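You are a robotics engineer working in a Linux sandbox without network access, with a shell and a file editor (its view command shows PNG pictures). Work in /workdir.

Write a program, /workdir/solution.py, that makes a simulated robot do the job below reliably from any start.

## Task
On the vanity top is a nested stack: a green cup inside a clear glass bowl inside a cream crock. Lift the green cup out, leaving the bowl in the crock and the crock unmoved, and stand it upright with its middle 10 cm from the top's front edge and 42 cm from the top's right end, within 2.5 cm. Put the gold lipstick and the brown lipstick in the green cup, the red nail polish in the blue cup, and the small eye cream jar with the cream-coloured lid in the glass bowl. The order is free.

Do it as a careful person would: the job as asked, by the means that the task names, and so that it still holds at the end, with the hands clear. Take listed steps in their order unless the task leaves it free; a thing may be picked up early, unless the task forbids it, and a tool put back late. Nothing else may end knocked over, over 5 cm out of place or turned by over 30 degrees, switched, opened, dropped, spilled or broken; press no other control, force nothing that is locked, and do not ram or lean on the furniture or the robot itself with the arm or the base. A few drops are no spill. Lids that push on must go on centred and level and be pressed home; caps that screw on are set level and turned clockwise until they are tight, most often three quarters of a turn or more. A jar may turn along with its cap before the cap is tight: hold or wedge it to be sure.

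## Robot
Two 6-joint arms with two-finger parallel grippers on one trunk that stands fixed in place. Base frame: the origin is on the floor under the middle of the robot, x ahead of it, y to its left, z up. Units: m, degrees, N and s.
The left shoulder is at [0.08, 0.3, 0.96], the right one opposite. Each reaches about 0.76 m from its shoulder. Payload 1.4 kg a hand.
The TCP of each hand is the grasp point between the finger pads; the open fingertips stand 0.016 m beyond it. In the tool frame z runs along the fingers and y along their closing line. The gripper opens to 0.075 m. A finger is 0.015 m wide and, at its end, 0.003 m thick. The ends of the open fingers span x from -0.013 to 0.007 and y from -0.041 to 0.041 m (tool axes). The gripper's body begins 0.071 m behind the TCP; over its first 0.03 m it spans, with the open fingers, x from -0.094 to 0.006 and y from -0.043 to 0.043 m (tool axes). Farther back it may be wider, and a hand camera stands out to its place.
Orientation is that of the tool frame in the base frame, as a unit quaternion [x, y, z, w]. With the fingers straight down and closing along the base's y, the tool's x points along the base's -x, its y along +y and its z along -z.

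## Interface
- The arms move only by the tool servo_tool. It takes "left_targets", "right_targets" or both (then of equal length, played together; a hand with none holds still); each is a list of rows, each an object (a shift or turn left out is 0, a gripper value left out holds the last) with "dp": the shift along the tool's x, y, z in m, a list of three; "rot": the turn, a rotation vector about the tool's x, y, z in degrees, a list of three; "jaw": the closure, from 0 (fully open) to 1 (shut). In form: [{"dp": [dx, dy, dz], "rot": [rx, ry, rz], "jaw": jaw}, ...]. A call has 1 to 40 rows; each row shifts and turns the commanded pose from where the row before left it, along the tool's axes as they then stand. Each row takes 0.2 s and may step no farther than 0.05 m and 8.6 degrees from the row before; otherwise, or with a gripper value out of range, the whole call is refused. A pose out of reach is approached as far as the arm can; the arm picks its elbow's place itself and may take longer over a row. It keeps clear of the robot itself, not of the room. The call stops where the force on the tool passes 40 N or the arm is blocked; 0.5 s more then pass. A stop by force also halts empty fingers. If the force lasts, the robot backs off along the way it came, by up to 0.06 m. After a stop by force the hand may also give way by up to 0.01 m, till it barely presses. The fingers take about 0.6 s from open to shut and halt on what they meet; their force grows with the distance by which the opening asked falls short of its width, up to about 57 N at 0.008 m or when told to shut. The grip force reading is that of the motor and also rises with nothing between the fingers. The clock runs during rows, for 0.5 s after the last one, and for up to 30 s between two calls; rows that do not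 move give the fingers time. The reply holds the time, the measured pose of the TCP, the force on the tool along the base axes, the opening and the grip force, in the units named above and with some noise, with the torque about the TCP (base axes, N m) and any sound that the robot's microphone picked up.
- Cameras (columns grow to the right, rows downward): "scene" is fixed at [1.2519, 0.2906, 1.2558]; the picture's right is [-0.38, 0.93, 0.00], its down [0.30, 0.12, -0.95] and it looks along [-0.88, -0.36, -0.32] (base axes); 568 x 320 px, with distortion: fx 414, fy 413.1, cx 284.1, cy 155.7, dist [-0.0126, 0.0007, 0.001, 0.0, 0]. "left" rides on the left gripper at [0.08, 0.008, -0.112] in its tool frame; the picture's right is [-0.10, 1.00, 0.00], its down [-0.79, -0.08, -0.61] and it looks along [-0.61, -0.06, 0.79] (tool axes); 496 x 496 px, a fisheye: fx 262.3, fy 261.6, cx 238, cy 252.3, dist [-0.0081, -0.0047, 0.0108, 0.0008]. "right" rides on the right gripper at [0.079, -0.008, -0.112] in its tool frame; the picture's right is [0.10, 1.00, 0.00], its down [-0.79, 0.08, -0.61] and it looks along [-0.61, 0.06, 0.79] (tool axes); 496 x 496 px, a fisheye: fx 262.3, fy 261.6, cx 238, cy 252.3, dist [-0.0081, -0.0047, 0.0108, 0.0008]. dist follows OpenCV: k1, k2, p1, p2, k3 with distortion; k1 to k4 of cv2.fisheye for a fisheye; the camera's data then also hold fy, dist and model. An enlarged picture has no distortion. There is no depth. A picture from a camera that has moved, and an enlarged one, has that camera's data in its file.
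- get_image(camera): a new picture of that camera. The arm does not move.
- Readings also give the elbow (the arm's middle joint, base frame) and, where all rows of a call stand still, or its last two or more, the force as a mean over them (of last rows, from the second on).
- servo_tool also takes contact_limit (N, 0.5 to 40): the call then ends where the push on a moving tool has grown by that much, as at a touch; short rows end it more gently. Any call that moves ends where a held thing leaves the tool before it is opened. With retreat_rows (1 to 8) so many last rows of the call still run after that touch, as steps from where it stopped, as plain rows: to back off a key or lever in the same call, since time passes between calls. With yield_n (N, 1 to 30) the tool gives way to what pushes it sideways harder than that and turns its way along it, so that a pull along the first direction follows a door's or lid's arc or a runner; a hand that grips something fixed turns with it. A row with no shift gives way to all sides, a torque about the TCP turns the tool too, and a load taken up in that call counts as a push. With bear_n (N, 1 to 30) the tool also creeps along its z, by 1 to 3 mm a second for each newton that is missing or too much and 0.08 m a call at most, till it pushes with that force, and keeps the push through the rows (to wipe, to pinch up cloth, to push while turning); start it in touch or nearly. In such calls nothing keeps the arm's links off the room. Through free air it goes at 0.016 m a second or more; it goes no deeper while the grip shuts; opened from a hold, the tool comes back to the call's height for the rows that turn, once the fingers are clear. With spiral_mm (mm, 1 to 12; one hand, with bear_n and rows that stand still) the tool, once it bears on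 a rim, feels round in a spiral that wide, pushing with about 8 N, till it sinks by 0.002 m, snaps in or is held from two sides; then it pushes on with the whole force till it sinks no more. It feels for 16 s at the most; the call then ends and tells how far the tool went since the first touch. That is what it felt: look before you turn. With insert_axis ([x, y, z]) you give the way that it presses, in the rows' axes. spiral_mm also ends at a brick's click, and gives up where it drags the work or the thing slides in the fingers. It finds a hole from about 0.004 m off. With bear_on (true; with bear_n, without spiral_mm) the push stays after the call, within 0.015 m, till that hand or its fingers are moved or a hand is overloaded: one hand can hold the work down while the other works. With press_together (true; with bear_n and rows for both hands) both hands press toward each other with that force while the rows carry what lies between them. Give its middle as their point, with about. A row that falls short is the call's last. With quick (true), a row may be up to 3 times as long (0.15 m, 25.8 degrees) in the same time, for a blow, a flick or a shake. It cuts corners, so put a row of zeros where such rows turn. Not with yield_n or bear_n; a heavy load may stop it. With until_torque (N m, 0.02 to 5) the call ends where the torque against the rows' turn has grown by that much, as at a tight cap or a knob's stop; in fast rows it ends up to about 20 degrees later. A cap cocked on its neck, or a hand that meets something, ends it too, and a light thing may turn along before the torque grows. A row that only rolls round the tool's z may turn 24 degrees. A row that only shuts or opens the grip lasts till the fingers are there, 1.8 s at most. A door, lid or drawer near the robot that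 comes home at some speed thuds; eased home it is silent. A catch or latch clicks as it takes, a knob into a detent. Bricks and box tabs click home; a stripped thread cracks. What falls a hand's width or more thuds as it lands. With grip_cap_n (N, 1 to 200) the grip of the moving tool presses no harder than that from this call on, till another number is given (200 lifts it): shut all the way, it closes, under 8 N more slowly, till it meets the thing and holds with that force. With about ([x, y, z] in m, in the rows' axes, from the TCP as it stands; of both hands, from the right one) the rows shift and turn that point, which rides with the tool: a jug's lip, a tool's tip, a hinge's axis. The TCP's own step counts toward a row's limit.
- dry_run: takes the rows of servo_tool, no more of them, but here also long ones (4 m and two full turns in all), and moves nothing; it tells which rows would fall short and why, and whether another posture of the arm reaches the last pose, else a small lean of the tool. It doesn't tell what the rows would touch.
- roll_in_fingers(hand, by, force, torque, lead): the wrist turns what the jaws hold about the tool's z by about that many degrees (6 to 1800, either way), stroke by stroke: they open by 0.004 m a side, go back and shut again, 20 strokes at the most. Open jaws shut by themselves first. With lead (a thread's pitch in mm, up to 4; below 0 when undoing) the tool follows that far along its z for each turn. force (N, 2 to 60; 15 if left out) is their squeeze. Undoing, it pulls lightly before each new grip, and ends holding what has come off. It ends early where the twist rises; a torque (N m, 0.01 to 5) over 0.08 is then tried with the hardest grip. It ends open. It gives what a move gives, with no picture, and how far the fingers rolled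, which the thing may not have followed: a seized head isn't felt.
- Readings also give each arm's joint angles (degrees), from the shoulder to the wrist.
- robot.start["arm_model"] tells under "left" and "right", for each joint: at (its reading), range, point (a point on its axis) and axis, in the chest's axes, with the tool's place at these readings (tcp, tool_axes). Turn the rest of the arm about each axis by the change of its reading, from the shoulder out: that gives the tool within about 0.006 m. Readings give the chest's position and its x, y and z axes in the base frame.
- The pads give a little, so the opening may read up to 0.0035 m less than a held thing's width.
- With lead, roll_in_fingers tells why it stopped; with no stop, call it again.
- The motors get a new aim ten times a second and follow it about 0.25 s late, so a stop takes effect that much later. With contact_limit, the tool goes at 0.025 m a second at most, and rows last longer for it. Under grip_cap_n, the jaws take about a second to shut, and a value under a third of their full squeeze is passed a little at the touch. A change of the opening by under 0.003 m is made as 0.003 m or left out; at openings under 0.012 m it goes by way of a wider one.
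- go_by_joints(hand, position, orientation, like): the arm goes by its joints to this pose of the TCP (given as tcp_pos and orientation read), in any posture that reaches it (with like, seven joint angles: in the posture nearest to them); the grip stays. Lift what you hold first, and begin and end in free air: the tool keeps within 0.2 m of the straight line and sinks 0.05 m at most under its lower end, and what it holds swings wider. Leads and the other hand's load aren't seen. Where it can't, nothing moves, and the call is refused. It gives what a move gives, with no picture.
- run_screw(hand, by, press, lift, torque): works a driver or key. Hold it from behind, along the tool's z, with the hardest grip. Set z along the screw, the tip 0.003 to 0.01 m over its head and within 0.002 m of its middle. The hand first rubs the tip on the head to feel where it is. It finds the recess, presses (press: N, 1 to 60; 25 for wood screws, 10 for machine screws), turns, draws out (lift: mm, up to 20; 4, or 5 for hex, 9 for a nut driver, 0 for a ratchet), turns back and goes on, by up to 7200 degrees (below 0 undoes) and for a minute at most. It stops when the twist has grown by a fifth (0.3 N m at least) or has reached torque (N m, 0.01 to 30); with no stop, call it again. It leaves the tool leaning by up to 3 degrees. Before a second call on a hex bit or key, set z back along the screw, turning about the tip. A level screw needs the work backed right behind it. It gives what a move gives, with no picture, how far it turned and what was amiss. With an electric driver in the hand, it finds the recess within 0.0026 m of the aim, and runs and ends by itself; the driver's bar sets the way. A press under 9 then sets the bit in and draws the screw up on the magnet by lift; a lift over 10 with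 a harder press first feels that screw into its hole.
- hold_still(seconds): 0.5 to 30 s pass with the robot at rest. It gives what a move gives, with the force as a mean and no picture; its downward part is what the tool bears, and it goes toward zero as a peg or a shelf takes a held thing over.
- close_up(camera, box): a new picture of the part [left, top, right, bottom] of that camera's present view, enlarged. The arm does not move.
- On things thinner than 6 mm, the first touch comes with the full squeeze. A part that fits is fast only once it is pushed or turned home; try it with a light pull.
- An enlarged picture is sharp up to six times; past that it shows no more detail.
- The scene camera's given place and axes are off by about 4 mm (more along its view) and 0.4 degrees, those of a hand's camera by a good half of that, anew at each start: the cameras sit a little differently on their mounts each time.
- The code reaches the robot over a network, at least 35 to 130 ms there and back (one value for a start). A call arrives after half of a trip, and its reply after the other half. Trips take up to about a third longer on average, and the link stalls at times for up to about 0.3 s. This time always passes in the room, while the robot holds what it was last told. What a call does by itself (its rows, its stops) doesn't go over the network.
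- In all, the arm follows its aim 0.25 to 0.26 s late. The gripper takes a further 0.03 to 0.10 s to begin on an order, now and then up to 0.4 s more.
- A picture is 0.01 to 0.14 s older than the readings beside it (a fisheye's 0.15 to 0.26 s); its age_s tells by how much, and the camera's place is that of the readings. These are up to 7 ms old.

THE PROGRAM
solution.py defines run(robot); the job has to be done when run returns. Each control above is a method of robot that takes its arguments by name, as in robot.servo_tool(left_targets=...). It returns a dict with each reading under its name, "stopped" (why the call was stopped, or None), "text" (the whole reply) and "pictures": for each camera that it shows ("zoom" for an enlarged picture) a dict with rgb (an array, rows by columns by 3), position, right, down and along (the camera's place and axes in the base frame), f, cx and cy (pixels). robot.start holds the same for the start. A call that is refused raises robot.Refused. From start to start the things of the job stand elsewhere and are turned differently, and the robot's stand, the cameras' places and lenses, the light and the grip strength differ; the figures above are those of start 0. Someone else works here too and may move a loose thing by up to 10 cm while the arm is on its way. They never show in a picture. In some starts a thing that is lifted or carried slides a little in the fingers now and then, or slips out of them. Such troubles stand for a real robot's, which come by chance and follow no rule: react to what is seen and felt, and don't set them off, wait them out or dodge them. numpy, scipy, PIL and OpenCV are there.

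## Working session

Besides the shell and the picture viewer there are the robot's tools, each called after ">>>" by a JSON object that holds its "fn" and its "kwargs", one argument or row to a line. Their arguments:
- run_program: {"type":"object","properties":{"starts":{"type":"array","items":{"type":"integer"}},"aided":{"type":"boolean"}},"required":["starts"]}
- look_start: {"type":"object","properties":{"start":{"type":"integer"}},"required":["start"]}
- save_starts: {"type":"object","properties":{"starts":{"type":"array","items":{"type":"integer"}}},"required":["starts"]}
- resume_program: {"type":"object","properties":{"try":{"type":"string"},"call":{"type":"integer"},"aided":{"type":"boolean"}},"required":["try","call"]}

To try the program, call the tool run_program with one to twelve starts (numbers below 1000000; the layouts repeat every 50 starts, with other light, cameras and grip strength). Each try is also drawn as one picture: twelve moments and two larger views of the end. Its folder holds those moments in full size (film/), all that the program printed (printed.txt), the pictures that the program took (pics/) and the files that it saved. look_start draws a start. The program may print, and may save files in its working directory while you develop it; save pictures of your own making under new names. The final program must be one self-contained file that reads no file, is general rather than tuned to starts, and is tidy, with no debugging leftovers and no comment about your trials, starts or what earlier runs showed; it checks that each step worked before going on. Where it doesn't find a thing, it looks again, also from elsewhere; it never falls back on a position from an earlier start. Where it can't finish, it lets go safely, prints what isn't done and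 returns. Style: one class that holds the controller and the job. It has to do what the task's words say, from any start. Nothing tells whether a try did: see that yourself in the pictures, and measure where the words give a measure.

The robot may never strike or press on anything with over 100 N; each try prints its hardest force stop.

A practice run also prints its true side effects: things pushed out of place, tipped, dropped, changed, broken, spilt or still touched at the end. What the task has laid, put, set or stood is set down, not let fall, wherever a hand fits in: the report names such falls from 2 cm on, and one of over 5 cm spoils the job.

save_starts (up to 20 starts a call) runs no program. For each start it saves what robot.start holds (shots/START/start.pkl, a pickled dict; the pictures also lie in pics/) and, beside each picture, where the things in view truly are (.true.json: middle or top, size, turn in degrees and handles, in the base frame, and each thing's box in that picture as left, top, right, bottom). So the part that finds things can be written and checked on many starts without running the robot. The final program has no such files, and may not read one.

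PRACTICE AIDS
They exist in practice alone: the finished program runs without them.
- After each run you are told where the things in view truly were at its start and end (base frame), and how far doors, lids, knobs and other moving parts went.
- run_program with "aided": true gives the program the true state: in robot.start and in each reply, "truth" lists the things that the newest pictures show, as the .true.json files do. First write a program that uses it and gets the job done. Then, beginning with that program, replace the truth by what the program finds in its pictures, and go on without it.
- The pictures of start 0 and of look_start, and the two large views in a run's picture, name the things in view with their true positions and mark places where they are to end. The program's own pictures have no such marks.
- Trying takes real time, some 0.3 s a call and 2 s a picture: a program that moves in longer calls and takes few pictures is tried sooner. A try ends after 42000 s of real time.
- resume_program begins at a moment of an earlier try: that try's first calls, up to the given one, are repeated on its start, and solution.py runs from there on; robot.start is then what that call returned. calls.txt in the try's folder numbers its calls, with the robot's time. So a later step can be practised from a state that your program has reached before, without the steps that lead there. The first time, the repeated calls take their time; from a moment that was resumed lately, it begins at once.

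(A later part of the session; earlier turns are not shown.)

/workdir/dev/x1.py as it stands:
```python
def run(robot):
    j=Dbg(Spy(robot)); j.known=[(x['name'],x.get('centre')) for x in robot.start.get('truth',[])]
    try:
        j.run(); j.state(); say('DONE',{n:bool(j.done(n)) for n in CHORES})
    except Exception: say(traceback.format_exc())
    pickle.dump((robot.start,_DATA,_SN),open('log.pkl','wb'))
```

```bash
cd /workdir/dev; wc -l vis.py mot.py job.py dbg.py x0.py x1.py; cat build.sh; cat vis.py
```

```text
  575 vis.py
  246 mot.py
  725 job.py
   53 dbg.py
   62 x0.py
    6 x1.py
 1667 total
#!/bin/bash
cd /workdir/dev
( cat vis.py; echo; echo; cat mot.py; echo; echo; cat job.py ) > core.py
if [ -n "$1" ]; then cat core.py dbg.py x0.py $1 > ../solution.py; else cp core.py ../solution.py; fi
cat core.py dbg.py | sed "s#open('log.txt', 'w')#open('/dev/stdout','a')#" > lib.py
import itertools
from types import SimpleNamespace as Record

import cv2
import numpy as np
from scipy.spatial.transform import Rotation

UP = np.array([0.0, 0.0, 1.0])
TOP_Z = 0.86
NOSE = 0.022
# sections of a finger in the tool frame: z, x of its slanted back, thickness; its straight face is at FINGER_FACE
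FINGER = np.array([(-0.06, -0.075, 0.024), (-0.02, -0.0316, 0.0103), (-0.004, -0.0206, 0.0056), (0.0152, -0.0074, 0.0028)])
FINGER_FACE = 0.006

# hue (degrees), its tolerance and the least saturation, in log chroma against the top's white
PAINTS = {
    "green": (-126, 24, 0.22),
    "blue": (135, 22, 0.25),
    "gold": (-73, 15, 0.33),
    "brown": (-34, 16, 0.18),
    "red": (-4, 14, 0.27),
    "red in blue light": (22, 32, 0.4),
}
# convex parts of each thing, as (height, radius) profiles with their paint
CUP = [(0.0, 0.0262), (0.002, 0.0275), (0.04, 0.0319), (0.095, 0.036)]
STICK = [(0.026, 0.0103), (0.073, 0.0103)]
CROCK = [(0.0, 0.058), (0.004, 0.0615), (0.068, 0.0622), (0.075, 0.0637)]
BOWL_FLOOR = 0.012
SHAPES = {
    "stack": [(CROCK, None), ([(h + BOWL_FLOOR, r) for h, r in CUP], "green")],
    "green cup": [(CUP, "green")],
    "blue cup": [(CUP, "blue")],
    "crock": [(CROCK, None)],
    "nail polish": [([(0.0, 0.0118), (0.003, 0.0128), (0.028, 0.0142), (0.035, 0.009)], "red"),
                    ([(0.036, 0.0083), (0.070, 0.0066)], None)],
    "gold lipstick": [([(0.0, 0.0098), (0.006, 0.0099)], None), ([(0.0068, 0.0099)] + STICK, "gold")],
    "brown lipstick": [([(0.0, 0.0098)] + STICK, "brown")],
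    "jar": [([(0.0, 0.016), (0.002, 0.018), (0.024, 0.018)], None),
            ([(0.026, 0.019), (0.039, 0.019), (0.040, 0.018)], None)],
}
# the floor is where a thing comes to rest, which in the green cup and in the crock's glass bowl is on salt grains
VESSELS = {"green cup": Record(wall=0.003, floor=0.027), "blue cup": Record(wall=0.003, floor=0.004),
           "crock": Record(wall=0.006, floor=0.020), "stack": Record(wall=0.006, floor=0.020)}
ON_SALT = [0.005, 0.005, 0.005, 0.08, 0.08, 1e-4]
# what shows of a thing through a vessel's mouth: a round patch of paint, this high over the thing's foot
PATCHES = {"nail polish": Record(paint="red in blue light", radius=0.002, height=0.03),
           "gold lipstick": Record(paint="gold", radius=0.005, height=0.068),
           "brown lipstick": Record(paint="brown", radius=0.005, height=0.068),
           "jar": Record(paint="bright", radius=0.013, height=0.04)}


def unit(v):
    return v / np.maximum(np.linalg.norm(v, axis=-1, keepdims=True), 1e-12)


def turn(rotvec):
    return cv2.Rodrigues(np.asarray(rotvec, float))[0]


def rotvec_of(rot):
    return Rotation.from_matrix(rot).as_rotvec()


def ramp(x, low, high):
    return np.clip((x - low) / (high - low), 0.0, 1.0)


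def make_thing(name, foot, rot=None):
    parts = [Record(h=np.array(p)[:, 0], r=np.array(p)[:, 1], paint=paint) for p, paint in SHAPES[name]]
    return Record(name=name, parts=parts, pos=np.array(foot, float), rot=np.eye(3) if rot is None else rot,
                  height=parts[-1].h[-1], radius=max(p.r.max() for p in parts), trace=trace_solid,
                  within=None, inverted=False, lost=False, sought=0, alarms=0)


def changed(record, **fields):
    return Record(**{**vars(record), **fields})


def lies(thing):
    return bool(thing.rot[2, 2] < 0.6)


def middle_of(thing):
    return thing.pos + thing.rot[:, 2] * thing.height / 2


def at_rest(thing):
    """The thing as it settles on the top: upright, or flat on its side."""
    axis = unit(thing.rot[:, 2] * [1, 1, 0]) if lies(thing) else UP
    return changed(thing, pos=np.r_[thing.pos[:2], TOP_Z + thing.radius * lies(thing)], rot=pointing(axis), lost=False)


def other_end_down(thing):
    """The same thing in the same place, described from its other end."""
    parts = [changed(part, h=thing.height - part.h[::-1], r=part.r[::-1]) for part in thing.parts[::-1]]
    return changed(thing, parts=parts, inverted=not thing.inverted,
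                   pos=thing.pos + thing.height * thing.rot[:, 2], rot=thing.rot * [1, -1, -1])


def make_view(picture, camera=None):
    if camera is None:
        axes = np.array([picture["right"], picture["down"], picture["along"]], float).T
        camera = Record(name="camera", pos=np.array(picture["position"], float), rot=Rotation.from_matrix(axes).as_matrix())
    rgb = cv2.GaussianBlur(picture["rgb"].astype(np.float32), (0, 0), 0.7)
    view = Record(camera=camera, rgb=rgb, focal=np.array([picture["f"], picture.get("fy", picture["f"])]),
                  centre=np.array([picture["cx"], picture["cy"]]), dist=picture.get("dist"),
                  fisheye=picture.get("model") == "fisheye", clear=np.ones(rgb.shape[:2], np.uint8))
    if view.fisheye:
        lit = cv2.blur(rgb.max(axis=2), (5, 5)) > 6
        rows, cols = np.indices(lit.shape)
        radius = np.hypot(cols - view.centre[0], rows - view.centre[1])
        view.clear[(radius > 250) & (cv2.erode(lit.astype(np.uint8), np.ones((13, 13))) == 0)] = 0
    return view


def project(view, points):
    d = (points - view.camera.pos) @ view.camera.rot
    xy, z = d[..., :2], d[..., 2:]
    if view.fisheye:
        r = np.maximum(np.linalg.norm(xy, axis=-1, keepdims=True), 1e-9)
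        a = np.minimum(np.arctan2(r, z), 1.5)
        k, s = view.dist, a * a
        xy = xy / r * a * (1 + s * (k[0] + s * (k[1] + s * (k[2] + s * k[3]))))
    else:
        xy = np.clip(xy / np.maximum(z, 1e-3), -2.0, 2.0)
        if view.dist is not None:
            k, s = view.dist, (xy * xy).sum(axis=-1, keepdims=True)
            tangential = np.array([k[3], k[2]])
            xy = xy * (1 + s * (k[0] + s * k[1]) + 2 * (xy @ tangential)[..., None]) + s * tangential
    return xy * view.focal + view.centre


def sample(image, pixels):
    flat = np.asarray(pixels, np.float32).reshape(-1, 2)
    grid = np.full((-(-max(len(flat), 1) // 512) * 512, 2), -9, np.float32)
    grid[:len(flat)] = flat
    values = cv2.remap(image, grid.reshape(-1, 512, 2), None, cv2.INTER_LINEAR)
    return values.reshape(len(grid), -1)[:len(flat)].reshape(pixels.shape[:-1] + image.shape[2:])


def white_of(view, around):
    """The colour of the bare top near `around`."""
    steps = np.linspace(-0.18, 0.18, 25)
    spots = project(view, around + np.array([(x, y, 0.0) for x in steps for y in steps]))
    colours = sample(view.rgb, spots)[sample(view.clear, spots) > 0]
    if len(colours) < 30:
        colours = view.rgb[::8, ::8].reshape(-1, 3)
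    light = colours.mean(axis=1)
    low, high = np.percentile(light, [60, 92])
    return np.median(colours[(light >= low) & (light <= high)], axis=0)


def balance(view, white):
    """Express the picture against the top's white, as tones for edges and as a likelihood of each paint."""
    ratio = (view.rgb + 4) / (white + 4)
    smooth = cv2.GaussianBlur(ratio, (0, 0), 0.6)
    red, blue = np.log(smooth[..., 0] / smooth[..., 1]), np.log(smooth[..., 2] / smooth[..., 1])
    light = ratio.mean(axis=2)
    hue, saturation = np.degrees(np.arctan2(blue, red)), np.hypot(red, blue)
    view.tone = np.dstack([light, 2.5 * (ratio[..., 0] - light), 2.5 * (ratio[..., 2] - light)]).astype(np.float32)
    view.paint = {"pale": ramp(light, 0.4, 0.6) * ramp(saturation, 0.25, 0.15),
                  "bright": ramp(light, 0.65, 0.8) * ramp(saturation, 0.3, 0.2),
                  "dark": ramp(light, 0.55, 0.4) * ramp(saturation, 0.3, 0.2)}
    for paint, (middle, tolerance, least) in PAINTS.items():
        off = np.abs((hue - middle + 180) % 360 - 180)
        match = ramp(off, 1.2 * tolerance, 0.8 * tolerance) * ramp(saturation, 0.8 * least, 1.2 * least)
        view.paint[paint] = (match * ramp(light, 0.05, 0.09)).astype(np.float32)


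def outline(thing, part, eye, spacing):
    """Points and tangents of a convex part's contour as seen from `eye`, and which belong to its near rim."""
    axis = thing.rot[:, 2]
    height = (eye - thing.pos) @ axis
    out = eye - thing.pos - height * axis + 1e-7 * thing.rot[:, 0]
    away = np.linalg.norm(out)
    e1 = out / away
    e2 = np.cross(axis, e1)
    h, r = part.h, part.r
    slope = np.diff(r) / np.diff(h)
    facing = np.arccos(np.clip((r[:-1] + slope * (height - h[:-1])) / away, -1, 1))
    facing = np.r_[np.pi * (height < h[0]), facing, np.pi * (height > h[-1])]
    rows = []
    for k in range(len(h)):
        low, high = sorted(facing[k:k + 2])
        spans = [(low, high, 0)]
        if k == len(h) - 1 and thing.name in VESSELS:
            spans.append((0.0, low, 1))
        for low, high, rim in spans:
            n = int(round((high - low) * r[k] / spacing))
            rows += [(h[k], r[k], low + (high - low) * (i + 0.5) / n, 0, 0, rim) for i in range(n)]
        if k and 0 < facing[k] < np.pi:
            dh, dr = h[k] - h[k - 1], r[k] - r[k - 1]
            n = int(np.hypot(dh, dr) * away / np.hypot(away, height) / spacing)
            rows += [(h[k] - dh * (i + 0.5) / n, r[k] - dr * (i + 0.5) / n, facing[k], dh, dr, 0) for i in range(n)]
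    rows = np.array(rows).reshape(-1, 6)
    h, r, angle, dh, dr, rim = np.vstack([rows, rows * [1, 1, -1, 1, 1, 1]]).T[:, :, None]
    radial = np.cos(angle) * e1 + np.sin(angle) * e2
    tangents = np.where(dh > 0, dh * axis + dr * radial, np.cross(axis, radial))
    return thing.pos + h * axis + r * radial, unit(tangents), rim[:, 0] > 0


def hidden_by(thing, part, eye, points, margin):
    """Which points the part hides from `eye`; what lies in a vessel is seen through its mouth."""
    local, start = (points - thing.pos) @ thing.rot, (eye - thing.pos) @ thing.rot
    length = np.linalg.norm(local - start, axis=1)
    ray = (local - start) / length[:, None]
    middle = UP * (part.h[0] + part.h[-1]) / 2
    size = np.hypot(part.r.max(), (part.h[-1] - part.h[0]) / 2) + margin
    along = ((middle - start) @ ray.T)[:, None] + np.linspace(-size, size, 17)
    probes = start + ray[:, None] * np.clip(along, 0, length[:, None])[..., None]
    wall = np.interp(probes[..., 2], part.h, part.r) + margin
    inside = (np.hypot(probes[..., 0], probes[..., 1]) < wall) & (probes[..., 2] > part.h[0] - margin)
    hidden = (inside & (probes[..., 2] < part.h[-1] + margin)).any(axis=1)
    if thing.name in VESSELS and start[2] > part.h[-1]:
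        reach = np.clip((part.h[-1] - start[2]) / np.minimum(ray[:, 2], -1e-6), 0, length)
        mouth = np.linalg.norm((start + ray * reach[:, None])[:, :2], axis=1) < part.r[-1] - 0.002 - margin
        hidden &= ~(mouth & (np.hypot(local[:, 0], local[:, 1]) < part.r[-1]))
    return hidden


def in_sight(view, points, owner, others, margin):
    seen = sample(view.clear, project(view, points)) > 0
    for other in others:
        for part in other.parts:
            if part is not owner and seen.any():
                seen[seen] = ~hidden_by(other, part, view.camera.pos, points[seen], margin)
    return seen


def trace_solid(view, thing, others):
    """The visible contour of each part of a thing; seen end on, the far half of a glossy side shows no colour."""
    pixel = np.linalg.norm(thing.pos - view.camera.pos) / view.focal[0]
    for part in thing.parts:
        points, tangents, rim = outline(thing, part, view.camera.pos, max(3 * pixel, thing.height / 25))
        seen = in_sight(view, points, part, others, 1.5 * pixel)
        middle = thing.pos + thing.rot[:, 2] * (part.h[0] + part.h[-1]) / 2
        end_on = unit(view.camera.pos - middle) @ thing.rot[:, 2]
        if part.paint and abs(end_on) > (0.7 if thing.name in VESSELS else 0.85):
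            seen &= (points - middle) @ thing.rot[:, 2] * end_on > 0
        yield Record(points=points[seen], tangents=tangents[seen], rim=rim[seen], middle=middle, paint=part.paint)


def trace_top(view, top, others):
    """The rounded front edge and right end of the top, whose corner is the origin of its frame."""
    eye = (view.camera.pos - top.pos) @ top.rot
    for inward, along, length in ((0, 1, 0.6), (1, 0, 0.35)):
        slant = eye[inward] / eye[2]
        local = np.zeros((40, 3))
        local[:, along] = np.linspace(0.03, length, 40)
        local[:, inward] = min(NOSE * slant, NOSE - 0.003) - 0.0035
        points = top.pos + local @ top.rot.T
        points = points[in_sight(view, points, None, others, 0.012) & (slant > -0.5)]
        yield Record(points=points, tangents=np.tile(top.rot[:, along], (len(points), 1)), paint="pale",
                     rim=np.zeros(len(points), bool), middle=top.pos + top.rot @ [0.15, 0.25, 0.0])


def finger_section(z, side, opening):
    """The four corners of a finger's section at each z of the tool frame."""
    back, thickness = np.interp(z, FINGER[:, 0], FINGER[:, 1]), np.interp(z, FINGER[:, 0], FINGER[:, 2])
    corners = [(x + 0 * z, side * (opening / 2 + y + 0 * z), z) for x in (FINGER_FACE, back) for y in (0.0, thickness)]
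    return np.transpose(corners, (2, 0, 1))


def trace_fingers(view, fingers, others):
    """The silhouettes of both fingertips, in the tool frame."""
    for side in (-1, 1):
        sections = finger_section(np.linspace(-0.02, FINGER[-1, 0], 14), side, fingers.opening)
        tip = np.linspace(sections[-1, 0], sections[-1, 1], 8)[2:6]
        for line in (sections[:-1, 1], sections[:-1, 2], tip):
            yield Record(points=line, tangents=unit(np.gradient(line, axis=0)), rim=np.zeros(len(line), bool),
                         paint="dark", middle=sections[4].mean(axis=0))


def edge_evidence(view, thing, others, reach):
    """For each visible contour point: how strong an edge lies at each offset along its outward normal."""
    offsets = np.arange(-reach - 4, reach + 4.01, 0.5)
    found = []
    for contour in thing.trace(view, thing, others):
        points, rim = contour.points, contour.rim
        if not len(points):
            continue
        at = project(view, points)
        along = unit(project(view, points + 1e-4 * contour.tangents) - at)
        normal = along[:, ::-1] * [1, -1]
        normal *= np.sign(((at - project(view, contour.middle)) * normal).sum(axis=1))[:, None]
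        lines = at[:, None] + offsets[:, None] * normal[:, None]
        tone = sum(sample(view.tone, lines + s * along[:, None]) for s in (-1, 0, 1)) / 3
        change = np.linalg.norm(tone[:, 7:-5] - tone[:, 5:-7], axis=2)
        change /= np.sqrt(np.maximum(tone[:, 6:-6, 0], 0.1))
        weight = (sample(view.clear, lines[:, 6:-6]) > 0) * np.where(rim, 0.4, 1.0)[:, None]
        if contour.paint:
            paint = sample(view.paint[contour.paint], lines)
            weight *= np.where(rim[:, None], paint[:, :-12], paint[:, :-12] * (1.1 - paint[:, 12:])) + 0.08
        gradient = np.stack([((project(view, points + 1e-4 * e) - at) * normal).sum(axis=1) for e in np.eye(3)], 1)
        found.append((points, gradient * 1e4, change, weight, rim))
    if not found:
        return None
    points, gradient, change, weight, rim = (np.concatenate(column) for column in zip(*found))
    before, here, after = change[:, :-2], change[:, 1:-1], change[:, 2:]
    peak = (here >= before) & (here > after)
    where = offsets[7:-7] + 0.25 * (before - after) / np.minimum(before - 2 * here + after, -1e-9) * peak
    strength = peak * weight[:, 1:-1] * here ** 2 / (here ** 2 + 0.035 ** 2)
    return Record(points=points, gradient=gradient, where=where, strength=strength, rim=rim)


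def make_belief(*entries):
    """A joint Gaussian belief about bodies: cameras and things (shift and turn) and arms (their errors)."""
    belief = Record(bodies={}, slots={}, covariance=np.zeros((0, 0)))
    for body, spread in entries:
        admit(belief, body, spread)
    return belief


def admit(belief, body, spread, source=None, jacobian=None):
    """Enter a body anew, as uncertain as `spread` on top of what it inherits from `source`."""
    if body.name not in belief.slots:
        belief.slots[body.name] = slice(len(belief.covariance), len(belief.covariance) + len(spread))
        belief.covariance = np.pad(belief.covariance, (0, len(spread)))
    belief.bodies[body.name] = body
    transition = np.eye(len(belief.covariance))
    transition[belief.slots[body.name]] = 0.0
    if source:
        transition[belief.slots[body.name], belief.slots[source.name]] = jacobian
    belief.covariance = transition @ belief.covariance @ transition.T
    loosen(belief, body, spread)


def loosen(belief, body, spread):
    """Add uncertainty, given as deviations or as a covariance."""
    slot, spread = belief.slots[body.name], np.asarray(spread, float)
    belief.covariance = belief.covariance.copy()
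    belief.covariance[slot, slot] += spread if spread.ndim == 2 else np.diag(spread ** 2)


def on_top(spread):
    """Deviations of a pose that can only slide and turn on the top."""
    return [spread, spread, 1e-4, 1e-4, 1e-4, spread / 0.05]


def shift(belief, step):
    for name, body in belief.bodies.items():
        change = step[belief.slots[name]]
        if len(change) == 6:
            body.pos, body.rot = body.pos + change[:3], turn(change[3:]) @ body.rot
        else:
            body.errors = body.errors + change


def fit(views, things, belief, reaches, others=None, first_turn=None):
    """Update the belief till the things' contours lie on the pictures' edges, sought within `reaches` pixels."""
    prior = np.linalg.inv(belief.covariance)
    information, shifted = prior, np.zeros(len(prior))
    if first_turn is not None:
        shifted[belief.slots[views[0].camera.name]][3:] = first_turn
        shift(belief, shifted)
    for reach in reaches:
        blocks = []
        for view in views:
            for thing in things:
                edges = edge_evidence(view, thing, things if others is None else others, reach)
                if edges is None:
                    continue
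                jacobian = np.zeros((len(edges.points), len(prior)))
                for body, sign in ((thing, 1), (view.camera, -1)):
                    if belief.bodies.get(body.name) is body:
                        turning = np.cross(edges.points - body.pos, edges.gradient)
                        jacobian[:, belief.slots[body.name]] = sign * np.c_[edges.gradient, turning]
                share = np.where(edges.rim, 0.3, 1.0) * min(1.0, 25 / len(jacobian))
                blocks.append((jacobian, edges.where, edges.strength, share, 0.0005 * np.linalg.norm(edges.gradient, axis=1)))
        if not blocks:
            break
        jacobian, where, strength, share, roughness = (np.concatenate(column) for column in zip(*blocks))
        step = np.zeros(len(prior))
        for width in np.geomspace(reach / 2, max(reach / 6, 0.8), 5):
            width = np.hypot(width, roughness)
            vote = strength * np.exp(-0.5 * ((where - (jacobian @ step)[:, None]) / width[:, None]) ** 2)
            votes = vote.sum(axis=1)
            target = (vote * where).sum(axis=1) / np.maximum(votes, 1e-9)
            weighted = jacobian.T * (share * votes / (votes + 0.25) / np.maximum(width / 2, np.hypot(0.7, roughness)) ** 2)
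            information = prior + weighted @ jacobian
            step = np.linalg.solve(information, weighted @ target - prior @ shifted)
        shifted += step
        shift(belief, step)
    covariance = np.linalg.inv(information)
    belief.covariance = (covariance + covariance.T) / 2


def box(x, y, z):
    return np.array([(i, j, k) for i in x for j in y for k in z], float)


def hand_solids(opening):
    span = max(opening / 2 + 0.024, 0.047)
    return [*(finger_section(FINGER[:, 0], side, opening).reshape(-1, 3) for side in (-1, 1)),
            box((-0.094, 0.006), (-span, span), (-0.062, -0.085)),
            box((-0.076, -0.012), (-0.032, 0.032), (-0.085, -0.2))]


def mask_solids(view, solids, margin):
    """Mark what convex solids, given by their corners, cover in the picture."""
    mask = np.zeros_like(view.clear)
    for corners in solids:
        share = np.linspace(0, 1, 5)[:, None, None, None]
        points = (share * corners[:, None] + (1 - share) * corners).reshape(-1, 3)
        ahead = unit(points - view.camera.pos) @ view.camera.rot[:, 2] > 0.2
        if ahead.sum() > 2:
            cv2.fillConvexPoly(mask, cv2.convexHull(project(view, points[ahead]).round().astype(np.int32)), 1)
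    view.clear[cv2.dilate(mask, np.ones((2 * margin + 1, 2 * margin + 1))) > 0] = 0


def flank_probes(part, foot, axis, eye, gap):
    """Pairs of points just inside and just outside a part's silhouette, for many poses at once."""
    sight = unit(foot + axis * part.h[-1] / 2 - eye)
    across = unit(np.cross(sight, axis) + 1e-6)
    upward = np.cross(across, sight)
    depth = np.cross(axis, across)
    depth *= np.sign((depth * upward).sum(axis=-1, keepdims=True))
    arc = np.radians([30, 70, 110, 150])
    heights = np.linspace(part.h[0], part.h[-1], 9)[1::2]
    h = np.r_[[part.h[-1]] * 4, [part.h[0]] * 4, heights, heights][:, None]
    angle = np.r_[arc, -arc, [0.0] * 4, [np.pi] * 4][:, None]
    r = np.interp(h, part.h, part.r)
    foot, axis, across, upward, depth = (v[..., None, :] for v in (foot, axis, across, upward, depth))
    points = foot + h * axis + r * (np.cos(angle) * across + np.sin(angle) * depth)
    normals = np.cos(angle) * across + np.sin(angle) * upward
    return points - gap * normals, points + gap * normals


def aim_roughly(view, things, most):
    """The turn of a hand camera, of up to `most` radians, that makes the painted things fall on their colours."""
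    camera = view.camera
    steps = np.linspace(-most, most, 2 * int(most / 0.012) + 1)
    turns = np.array([(a, b, c) for a in steps for b in steps for c in np.linspace(-most, most, 7) * 0.7])
    matrices = Rotation.from_rotvec(turns @ camera.rot.T).as_matrix()
    score = -0.2 * np.linalg.norm(turns, axis=1) / most
    for thing, part in ((thing, part) for thing in things for part in thing.parts):
        if part.paint:
            probes = flank_probes(part, thing.pos, thing.rot[:, 2], camera.pos, 0.6 * part.r.max())
            paint = cv2.GaussianBlur(view.paint[part.paint] * view.clear, (0, 0), 3)
            for points, weight in zip(probes, (1.0, -0.7)):
                points = points[in_sight(view, points, part, [t for t in things if t is not thing], 0.0)]
                turned = (points - camera.pos) @ matrices + camera.pos
                score += weight * sample(paint, project(view, turned)).sum(axis=1) / 16
    return camera.rot @ turns[score.argmax()]


def likeness(view, thing, feet, axes):
    """How well the picture shows the thing's silhouette at each of many poses."""
    eye = view.camera.pos
    gap = max(0.003, 1.5 * np.linalg.norm(feet.mean(axis=0) - eye) / view.focal[0])
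    painted = [part for part in thing.parts if part.paint]
    score = 0.0
    for part in painted or thing.parts:
        inner, outer = (project(view, p) for p in flank_probes(part, feet, axes, eye, gap))
        seen = sample(view.clear, inner) * sample(view.clear, outer)
        if part.paint:
            paint = view.paint[part.paint]
            step = sample(paint, inner) - 0.8 * sample(paint, outer)
        else:
            contrast = np.linalg.norm(sample(view.tone, inner) - sample(view.tone, outer), axis=-1)
            step = np.minimum(contrast / 0.15, 1.0) * (0.3 + 0.7 * sample(view.paint["pale"], inner))
        score = score + (step * seen).mean(axis=-1) / len(painted or thing.parts)
    return score


def agreement(view, thing, others):
    """The share of the thing's contour that is in sight, and the share of that which the picture bears out."""
    edges = edge_evidence(view, thing, others + [thing], 3)
    if edges is None or edges.rim.all():
        return 0.0, 0.0
    pixel = np.linalg.norm(thing.pos - view.camera.pos) / view.focal[0]
    whole = sum((~outline(thing, part, view.camera.pos, max(3 * pixel, thing.height / 25))[2]).sum()
                for part in thing.parts)
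    slack = np.clip(0.001 * np.linalg.norm(edges.gradient, axis=1), 1.2, 3.0)[:, None]
    borne = (edges.strength * (np.abs(edges.where) < slack)).max(axis=1)[~edges.rim]
    return len(borne) / whole, float(np.minimum(borne / 0.6, 1.0).mean())


def find_corner(views, things):
    """The top's corner near the robot: two square edges with the pale top, and the things, between them."""
    middle = np.mean([thing.pos for thing in things], axis=0)
    steps = np.arange(-0.45, 0.45, 0.004)
    flat = np.stack(np.meshgrid(steps, steps, indexing="ij"), axis=-1)
    plane = np.dstack([flat + middle[:2], np.full(flat.shape[:2], TOP_Z - NOSE)])
    spots, slopes = [], []
    for view in views:
        pixels = project(view, plane)
        pale = cv2.GaussianBlur(sample(view.paint["pale"], pixels), (0, 0), 1.0)
        slope = np.stack(np.gradient(pale), axis=-1)
        seen = in_sight(view, plane.reshape(-1, 3), None, things, 0.012).reshape(pale.shape)
        use = (cv2.erode(seen.astype(np.uint8), np.ones((5, 5))) > 0) & (np.linalg.norm(slope, axis=-1) > 0.06)
        spots.append(flat[use])
        slopes.append(slope[use])
    spots, slopes = np.concatenate(spots), np.concatenate(slopes)
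    standing = np.array([thing.pos[:2] for thing in things]) - middle[:2]
    best = (0.0, None, None)
    for yaw in np.radians(np.arange(-95.0, 15.0, 0.5)):
        rot = turn(yaw * UP)
        votes, corner = 1.0, np.array([middle[0], middle[1], TOP_Z])
        for inward in rot.T[:2, :2]:
            weight = (slopes @ inward) * (unit(slopes) @ inward > 0.97)
            counts, bins = np.histogram(spots @ inward, steps, weights=weight)
            counts = np.convolve(counts, [0.7, 1, 0.7], "same") * (bins[1:] < np.sort(standing @ inward)[1])
            votes *= counts.max()
            corner[:2] += inward * (bins[counts.argmax()] + 0.002)
        if votes > best[0]:
            best = (votes, corner, rot)
    return Record(name="top", pos=best[1], rot=best[2], trace=trace_top, parts=[]) if best[0] > 20 else None


def support(views, thing, others):
    """How many whole contours of the thing the views should show, and the share of that which they bear out."""
    seen, borne = np.transpose([agreement(view, thing, others) for view in views])
    return seen.sum(), seen @ borne / max(seen.sum(), 1e-6)


def pointing(axis):
    """The least turn that takes the vertical onto an axis."""
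    return turn(unit(np.cross(UP, axis)) * np.arccos(np.clip(axis[2], -1, 1)))


def resting(thing, spots, lying):
    """Feet and axes of a thing that stands, or lies any way round, with its middle over each spot."""
    if not lying:
        return Record(feet=spots, axes=np.tile(UP, (len(spots), 1)), spread=on_top(0.006), free=True)
    axes = spun(2, np.arange(0, 360, 15))[:, :3, 0]
    feet = spots[:, None] - axes * thing.height / 2 + thing.radius * UP
    return Record(feet=feet.reshape(-1, 3), axes=np.tile(axes, (len(spots), 1)), spread=on_top(0.007), free=True)


def nested(crock):
    """Feet and axes of a cup that has dropped back onto the salt in the bowl."""
    steps, leans = np.arange(-0.024, 0.0241, 0.004), np.arange(-0.5, 0.501, 0.125)
    feet, axes = crock.pos + box(steps, steps, BOWL_FLOOR + np.arange(0, 0.025, 0.006)), unit(box(leans, leans, [1.0]))
    return Record(feet=np.repeat(feet, len(axes), axis=0), axes=np.tile(axes, (len(feet), 1)), spread=ON_SALT, free=False)


def peek(view, name, vessel):
    """Where, in the vessel's frame, the view shows a thing's patch through the mouth, or None."""
    patch, steps = PATCHES[name], np.arange(-0.042, 0.0421, 0.001)
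    offsets = box(steps, steps, [VESSELS[vessel.name].floor + patch.height])
    points = carried(pose_of(vessel), offsets)
    seen = in_sight(view, points, None, [vessel], 0.0) & (np.hypot(*offsets[:, :2].T) < vessel.radius + 0.002)
    seen &= unit(view.camera.pos - points)[:, 2] > 0.6
    shown = (sample(view.paint[patch.paint], project(view, points)) * seen).reshape(len(steps), -1)
    disc = cv2.getStructuringElement(cv2.MORPH_ELLIPSE, (round(2000 * patch.radius) + 1,) * 2)
    cover = cv2.filter2D(shown, -1, disc / disc.sum(), borderType=cv2.BORDER_CONSTANT).ravel()
    return offsets[cover > 0.95 * cover.max()].mean(axis=0) if cover.max() > 0.8 else None


def search(views, model, poses, others):
    """The pose, near any of those given, at which the views best bear a thing out, and how well they do."""
    feet, axes = poses.feet, poses.axes
    for part in model.parts:
        if part.paint:
            middles = feet + axes * (0.15 * part.h[0] + 0.85 * part.h[-1])
            shown = sum(sample(cv2.dilate(view.paint[part.paint], np.ones((5, 5))), project(view, middles)) for view in views)
            feet, axes = feet[shown > 0.4], axes[shown > 0.4]
    best = Record(thing=None, score=0.0, spread=poses.spread)
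    if not len(feet):
        return best
    scores = sum(likeness(view, model, feet, axes) for view in views)
    for _ in range(10):
        k = scores.argmax()
        if scores[k] < 0.05:
            break
        thing = changed(model, pos=feet[k], rot=pointing(axes[k]))
        fit(views, [thing], make_belief((thing, poses.spread)), [8, 5, 3, 3], others + [thing])
        seen, borne = support(views, thing, others)
        score = borne * seen / (seen + 0.1)
        crowded = any(distance(middle_of(thing), other, solid=True) < 0.4 * model.radius for other in others)
        if score > best.score and not (poses.free and crowded):
            best.thing, best.score = thing, score
        scores[np.linalg.norm(feet + (axes - axes[k]) * model.height - feet[k], axis=1) < 0.01] = 0.0
    return best
```

```bash
cd /workdir/dev; cat mot.py
```

```text
JOINTS = [0, 1, 3, 4, 5, 6]
ELBOW = 2
FRICTION = np.radians([0.17, 0.1, 0.47, 0.42, 0.3, 0.28])
FRICTION_BY_LEVER = np.radians([0.0, 1.1, 0.0, 0.0, 0.0, 0.0])
STIFFNESS = np.array([80.0, 80.0, 80.0, 20.0, 10.0, 10.0])
STOP_MARGIN = np.radians([3, 3, 13, 3, 3, 3])
WIDE = 0.075
WORK_AREA = np.array([(0.28, -0.36, TOP_Z), (0.88, 0.36, TOP_Z)])
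CLUTTER = Record(inward=0.38, z=1.15, x=0.72, low=0.1)


def frame(pos=(0.0, 0.0, 0.0), rot=np.eye(3)):
    pos, rot = np.asarray(pos, float), np.asarray(rot, float)
    pose = np.zeros(np.broadcast_shapes(pos.shape[:-1], rot.shape[:-2]) + (4, 4))
    pose[..., :3, :3], pose[..., :3, 3], pose[..., 3, 3] = rot, pos, 1.0
    return pose


def spun(axis, degrees):
    turns = Rotation.from_rotvec(np.outer(np.radians(degrees), np.eye(3)[axis]))
    return frame(rot=turns.as_matrix().reshape(np.shape(degrees) + (3, 3)))


def carried(pose, points):
    return points @ np.swapaxes(pose[..., :3, :3], -1, -2) + pose[..., None, :3, 3]


def pose_of(body):
    return frame(body.pos, body.rot)


def set_pose(body, pose):
    body.pos, body.rot = pose[:3, 3].copy(), pose[:3, :3].copy()
    return body


def difference(goal, pose):
    """The shift and the turn, in the base frame, that lead from `pose` to `goal`."""
    relative = goal[..., :3, :3] @ np.swapaxes(pose[..., :3, :3], -1, -2)
    return np.concatenate([goal[..., :3, 3] - pose[..., :3, 3], rotvec_of(relative)], axis=-1)


def choices(*values):
    return [column.ravel() for column in np.meshgrid(*values, indexing="ij")]


def make_arm(start, name):
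    model, chest = start["arm_model"][name], frame(start["chest position"], np.transpose(start["chest axes"]))
    points = carried(chest, np.array(model["point"])[JOINTS])
    axes = unit(np.array(model["axis"])[JOINTS] @ chest[:3, :3].T)
    twists = np.zeros((6, 4, 4))
    twists[:, :3, :3], twists[:, :3, 3] = np.cross(np.eye(3), axes[:, None]), np.cross(points, axes)
    tool = chest @ frame(model["tcp"], Rotation.from_matrix(np.transpose(model["tool_axes"])).as_matrix())
    low, high = np.radians(model["range"])[JOINTS].T
    lens_view = make_view(start["pictures"][name])
    lens = np.linalg.inv(tool) @ pose_of(lens_view.camera)
    set_pose(lens_view.camera, frame())
    mask_solids(lens_view, [carried(np.linalg.inv(lens), solid) for solid in hand_solids(WIDE)], 3)
    return Record(name=name, points=points, axes=axes, twists=twists, tool=tool, at=np.radians(model["at"])[JOINTS],
                  low=low + STOP_MARGIN, high=high - STOP_MARGIN, lens=lens, errors=np.zeros(15), held=None,
                  load=0.0, load_doubt=0.0, calibrated=False, lens_view=lens_view)


def chain(arm, angles, true=True):
    """The tool's pose, its Jacobian and the joints' places at these readings: as they truly are, or as read."""
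    play, offsets, mounting = np.split(arm.errors * true, [6, 12])
    turned = (angles + play + offsets - arm.at)[..., None, None]
    links = np.eye(4) + np.sin(turned) * arm.twists + (1 - np.cos(turned)) * (arm.twists @ arm.twists)
    links[..., 0, :3, 3] += mounting
    for k in range(1, 6):
        links[..., k, :, :] = links[..., k - 1, :, :] @ links[..., k, :, :]
    tool = links[..., 5, :, :] @ arm.tool
    joints = (links[..., :3, :3] @ arm.points[..., None])[..., 0] + links[..., :3, 3]
    axes = (links[..., :3, :3] @ arm.axes[..., None])[..., 0]
    jacobian = np.concatenate([np.cross(axes, tool[..., None, :3, 3] - joints), axes], axis=-1)
    return tool, np.swapaxes(jacobian, -1, -2), joints


def tool_of(arm):
    return chain(arm, arm.angles)[0]


def sag(arm, angles):
    """How far each joint has to lead for each newton that the hand carries."""
    return chain(arm, angles)[1][..., 2, :] / STIFFNESS


def friction(arm, angles):
    """How far each joint has to lead before it moves."""
    return FRICTION + FRICTION_BY_LEVER * np.abs(chain(arm, angles)[1][..., 2, :])


def stretch(arm):
    """How far each joint turns for each metre that the arm stretches out."""
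    _, jacobian, joints = chain(arm, arm.angles)
    return np.linalg.solve(jacobian.T @ jacobian + 2e-5 * np.eye(6), jacobian[:3].T @ unit(joints[3] - joints[1]))


def parked(arm):
    side = np.sign(arm.points[0, 1])
    return solve(arm, (frame([0.34, 0.39 * side, 1.07]) @ spun(2, 10.0 * side) @ spun(1, 148.0))[None])[0][0]


def solve(arm, poses):
    """Joint readings that truly bring the tool to each pose, and which of the poses they reach."""
    angles = np.tile(np.radians([0.0, 50.0, 70.0, 20.0, 90.0, 0.0]), (len(poses), 1))
    heading = poses[:, :2, 3] - arm.points[0, :2]
    angles[:, 0] = np.arctan2(heading[:, 1], heading[:, 0]) * arm.axes[0, 2]
    scale, open_ = np.array([1, 1, 1, 0.2, 0.2, 0.2]), np.arange(len(poses))
    for _ in range(14):
        if len(open_):
            tool, jacobian, _ = chain(arm, angles[open_])
            error, jacobian = difference(poses[open_], tool) * scale, jacobian * scale[:, None]
            normal = np.swapaxes(jacobian, 1, 2)
            step = np.linalg.solve(normal @ jacobian + 1e-5 * np.eye(6), normal @ error[..., None])[..., 0]
            step /= np.maximum(np.abs(step).max(axis=1, keepdims=True) / 0.5, 1.0)
            angles[open_] = np.clip(angles[open_] + step, arm.low, arm.high)
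            open_ = open_[np.linalg.norm(error, axis=1) > 3e-4]
    return angles, ~np.isin(np.arange(len(poses)), open_)


def reach(arm, pose):
    """Joint readings for a pose, with the fingers leaning as little as it takes to get there."""
    angles, reached = solve(arm, pose @ spun(1, [0, -1, -2, 2, -3, -4, 4, -6, -8]))
    if not reached.any():
        raise RuntimeError(f"the {arm.name} arm can't reach far enough")
    return angles[reached.argmax()]


def hand_spheres(arm, opening):
    """Spheres (x, y, z, radius) in the tool frame that cover the fingers, the gripper and its camera."""
    depths = FINGER[-1, 0] + (FINGER[0, 0] - FINGER[-1, 0]) * np.linspace(0, 1, 19) ** 1.4
    fingers = [finger_section(depths, side, opening) for side in (-1, 1)]
    groups = [(np.reshape(fingers, (-1, 3)), 0.0),
              (box(np.linspace(-0.082, -0.006, 4), np.linspace(-0.036, 0.036, 5), [-0.074]), 0.013),
              (box([-0.044], [0.0], [-0.11, -0.14, -0.17, -0.2]), 0.034),
              (box(np.linspace(0.0, 0.07, 6), [arm.lens[1, 3] / 2], [-0.116]), 0.008),
              (carried(arm.lens, box([0.0], [0.0], [-0.012])), 0.019)]
    return np.vstack([np.c_[points, np.full(len(points), radius)] for points, radius in groups])


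def profile(thing):
    return np.concatenate([part.h for part in thing.parts]), np.concatenate([part.r for part in thing.parts])


def skin(thing):
    """Points on a thing's side, in its own frame."""
    h, angle = choices(np.linspace(0, thing.height, 8), np.radians(np.arange(0, 360, 36)))
    r = np.interp(h, *profile(thing))
    return np.c_[r * np.cos(angle), r * np.sin(angle), h]


def distance(points, thing, solid=False):
    local = (points - thing.pos) @ thing.rot
    side = np.hypot(local[..., 0], local[..., 1]) - np.interp(local[..., 2], *profile(thing))
    if thing.name in VESSELS and not solid:
        side = np.abs(side + VESSELS[thing.name].wall / 2) - VESSELS[thing.name].wall / 2
    end = np.maximum(-local[..., 2], local[..., 2] - thing.height)
    return np.hypot(np.maximum(side, 0), np.maximum(end, 0)) + np.minimum(np.maximum(side, end), 0)


def clearances(arm, angles, room):
    """How far the arm, and what it holds, stay from the room's things, the top and the clutter at its back."""
    tool, _, joints = chain(arm, angles)
    spheres = hand_spheres(arm, room.opening)
    forearm = joints[..., 3:4, :] + np.linspace(0, 1, 6)[:, None] * (joints[..., 2:3, :] - joints[..., 3:4, :])
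    points = np.concatenate([carried(tool, spheres[:, :3]), forearm, carried(tool, room.load)], axis=-2)
    radii = np.r_[spheres[:, 3], [0.04] * 6]
    loaded = np.arange(points.shape[-2]) >= len(radii)
    tips = np.r_[spheres[:, 2] > -0.01, np.zeros(6 + len(room.load))]
    free = points[..., 2] - room.floor + room.landing * loaded + room.grazing * tips
    if room.top:
        inward = (points - room.top.pos) @ room.top.rot[:, 0]
        free = np.minimum(free, np.maximum(CLUTTER.inward - inward, points[..., 2] - CLUTTER.z))
    else:
        free = np.minimum(free - CLUTTER.low, np.maximum(CLUTTER.x - points[..., 0], points[..., 2] - CLUTTER.z))
    for thing in room.things:
        free = np.minimum(free, distance(points, thing) + loaded * bool(thing.within))
    return (free[..., :len(radii)] - radii).min(axis=-1), free[..., len(radii):].min(axis=-1, initial=1.0)


def strokes(poses, shifts, leans):
    """Short straight paths from each pose, along which the fingers lean forward by `leans` degrees."""
    share = np.linspace(0, 1, 5)
    return frame(shifts[..., None, :] * share[:, None]) @ poses[:, None] @ spun(1, -np.outer(leans, share))


def rate(arm, paths, room, base):
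    """The cost of each path: `base`, plus what its worst moments cost in nearness to joint stops and in tightness."""
    strain, tightness = np.zeros((2, len(paths)))
    for k, stage in enumerate([0, -1] + list(range(1, paths.shape[1] - 1))):
        cost = base + strain + tightness
        live = np.argsort(cost)[:150 if k > 1 else 1500]
        live = live[np.isfinite(cost[live])]
        angles, reached = solve(arm, paths[live, stage])
        live, angles = live[reached], angles[reached]
        strain[np.setdiff1d(np.arange(len(paths)), live)] = np.inf
        slack = np.minimum(angles - arm.low, arm.high - angles)
        slack[:, ELBOW] = 0.6 * (1 - np.cos(slack[:, ELBOW])) - 0.01
        strain[live] = np.maximum(strain[live], ((0.1 / (slack + 0.04)) ** 2).sum(axis=1))
        hand, load = clearances(arm, angles, room)
        tight = (0.012 / np.maximum(hand, 1e-4)) ** 2 + (0.012 / np.maximum(load + 0.005, 1e-4)) ** 2
        tightness[live] = np.maximum(tightness[live], np.where((hand > 0.002) & (load > -0.002), tight, np.inf))
    return base + strain + tightness


def route(arm, goal, room):
    """Joint waypoints to `goal` by the two detours that keep farthest from everything, or None."""
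    ends = []
    rise, back, lean = choices([0.0, 0.03, 0.07, 0.12], [0.0, 0.05, 0.12], [0.0, 14.0])
    for angles in (arm.angles, goal):
        tool = chain(arm, angles)[0]
        outward = unit((tool[:3, 3] - arm.points[0]) * [1, 1, 0])
        vias, reached = solve(arm, frame(rise[:, None] * UP - back[:, None] * outward) @ tool @ spun(1, -lean))
        ends.append(np.vstack([angles, vias[1:][reached[1:]]]))

    def effort(start, end, count):
        share = np.linspace(0, 1, count + 1)[1:, None]
        gap = np.minimum(*clearances(arm, start[..., None, :] + share * (end - start)[..., None, :], room))
        length = np.linalg.norm((end - start) * [0.6, 0.5, 0.4, 0.2, 0.2, 0.1], axis=-1)
        return length * (1 + ((0.04 / np.maximum(gap, 0.002)) ** 2 + 1e6 * (gap < -0.002)).mean(axis=-1))

    first, second = ends
    cost = effort(first[0], first, 5)[:, None] + effort(first[:, None], second, 14) + effort(second, second[0], 5)
    i, j = np.unravel_index(cost.argmin(), cost.shape)
    return [first[i], second[j], goal] if cost[i, j] < 500 else None


def viewpoint(arm, room, focus, targets, earlier):
    """Joint readings from which the hand's camera looks steeply down on `focus`, with most of `targets` in sight."""
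    heading = focus - arm.points[0]
    middle = np.radians([0, 35, 85, 0, 90, 0]) + np.arctan2(heading[1], heading[0]) * arm.axes[0, 2] * np.eye(6)[0]
    angles = middle + np.radians([30, 45, 55, 80, 45, 108]) * np.random.default_rng(len(earlier)).uniform(-1, 1, (30000, 6))
    cameras = chain(arm, angles)[0] @ arm.lens
    eyes = cameras[:, :3, 3]
    around = focus + box((-0.03, 0.03), (-0.03, 0.03), (0.02, 0.09))
    local = (np.vstack([around, targets]) - eyes[:, None]) @ cameras[:, :3, :3]
    shown = sample(cv2.erode(arm.lens_view.clear, np.ones((31, 31)), borderValue=0), project(arm.lens_view, local)) * (local[..., 2] > 0)
    sight = eyes - around.mean(axis=0)
    score = 5 * shown[:, :8].mean(axis=1) + 2.5 * shown[:, 8:].mean(axis=1) + unit(local[:, :8].mean(axis=1))[:, 2]
    score -= 3 * np.arccos(unit(sight)[:, 2]) + 5 * np.abs(np.linalg.norm(sight, axis=1) - 0.24)
    score -= 0.08 * np.linalg.norm(angles - arm.angles, axis=1)
    for view in earlier:
        score -= 1.5 * ramp(np.linalg.norm(eyes - view.camera.pos, axis=1), 0.15, 0.0)
    best = angles[np.argsort(-score)[:600]]
    return best[np.minimum(clearances(arm, best, changed(room, floor=TOP_Z + 0.09))[0], 0.05).argmax()]
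```

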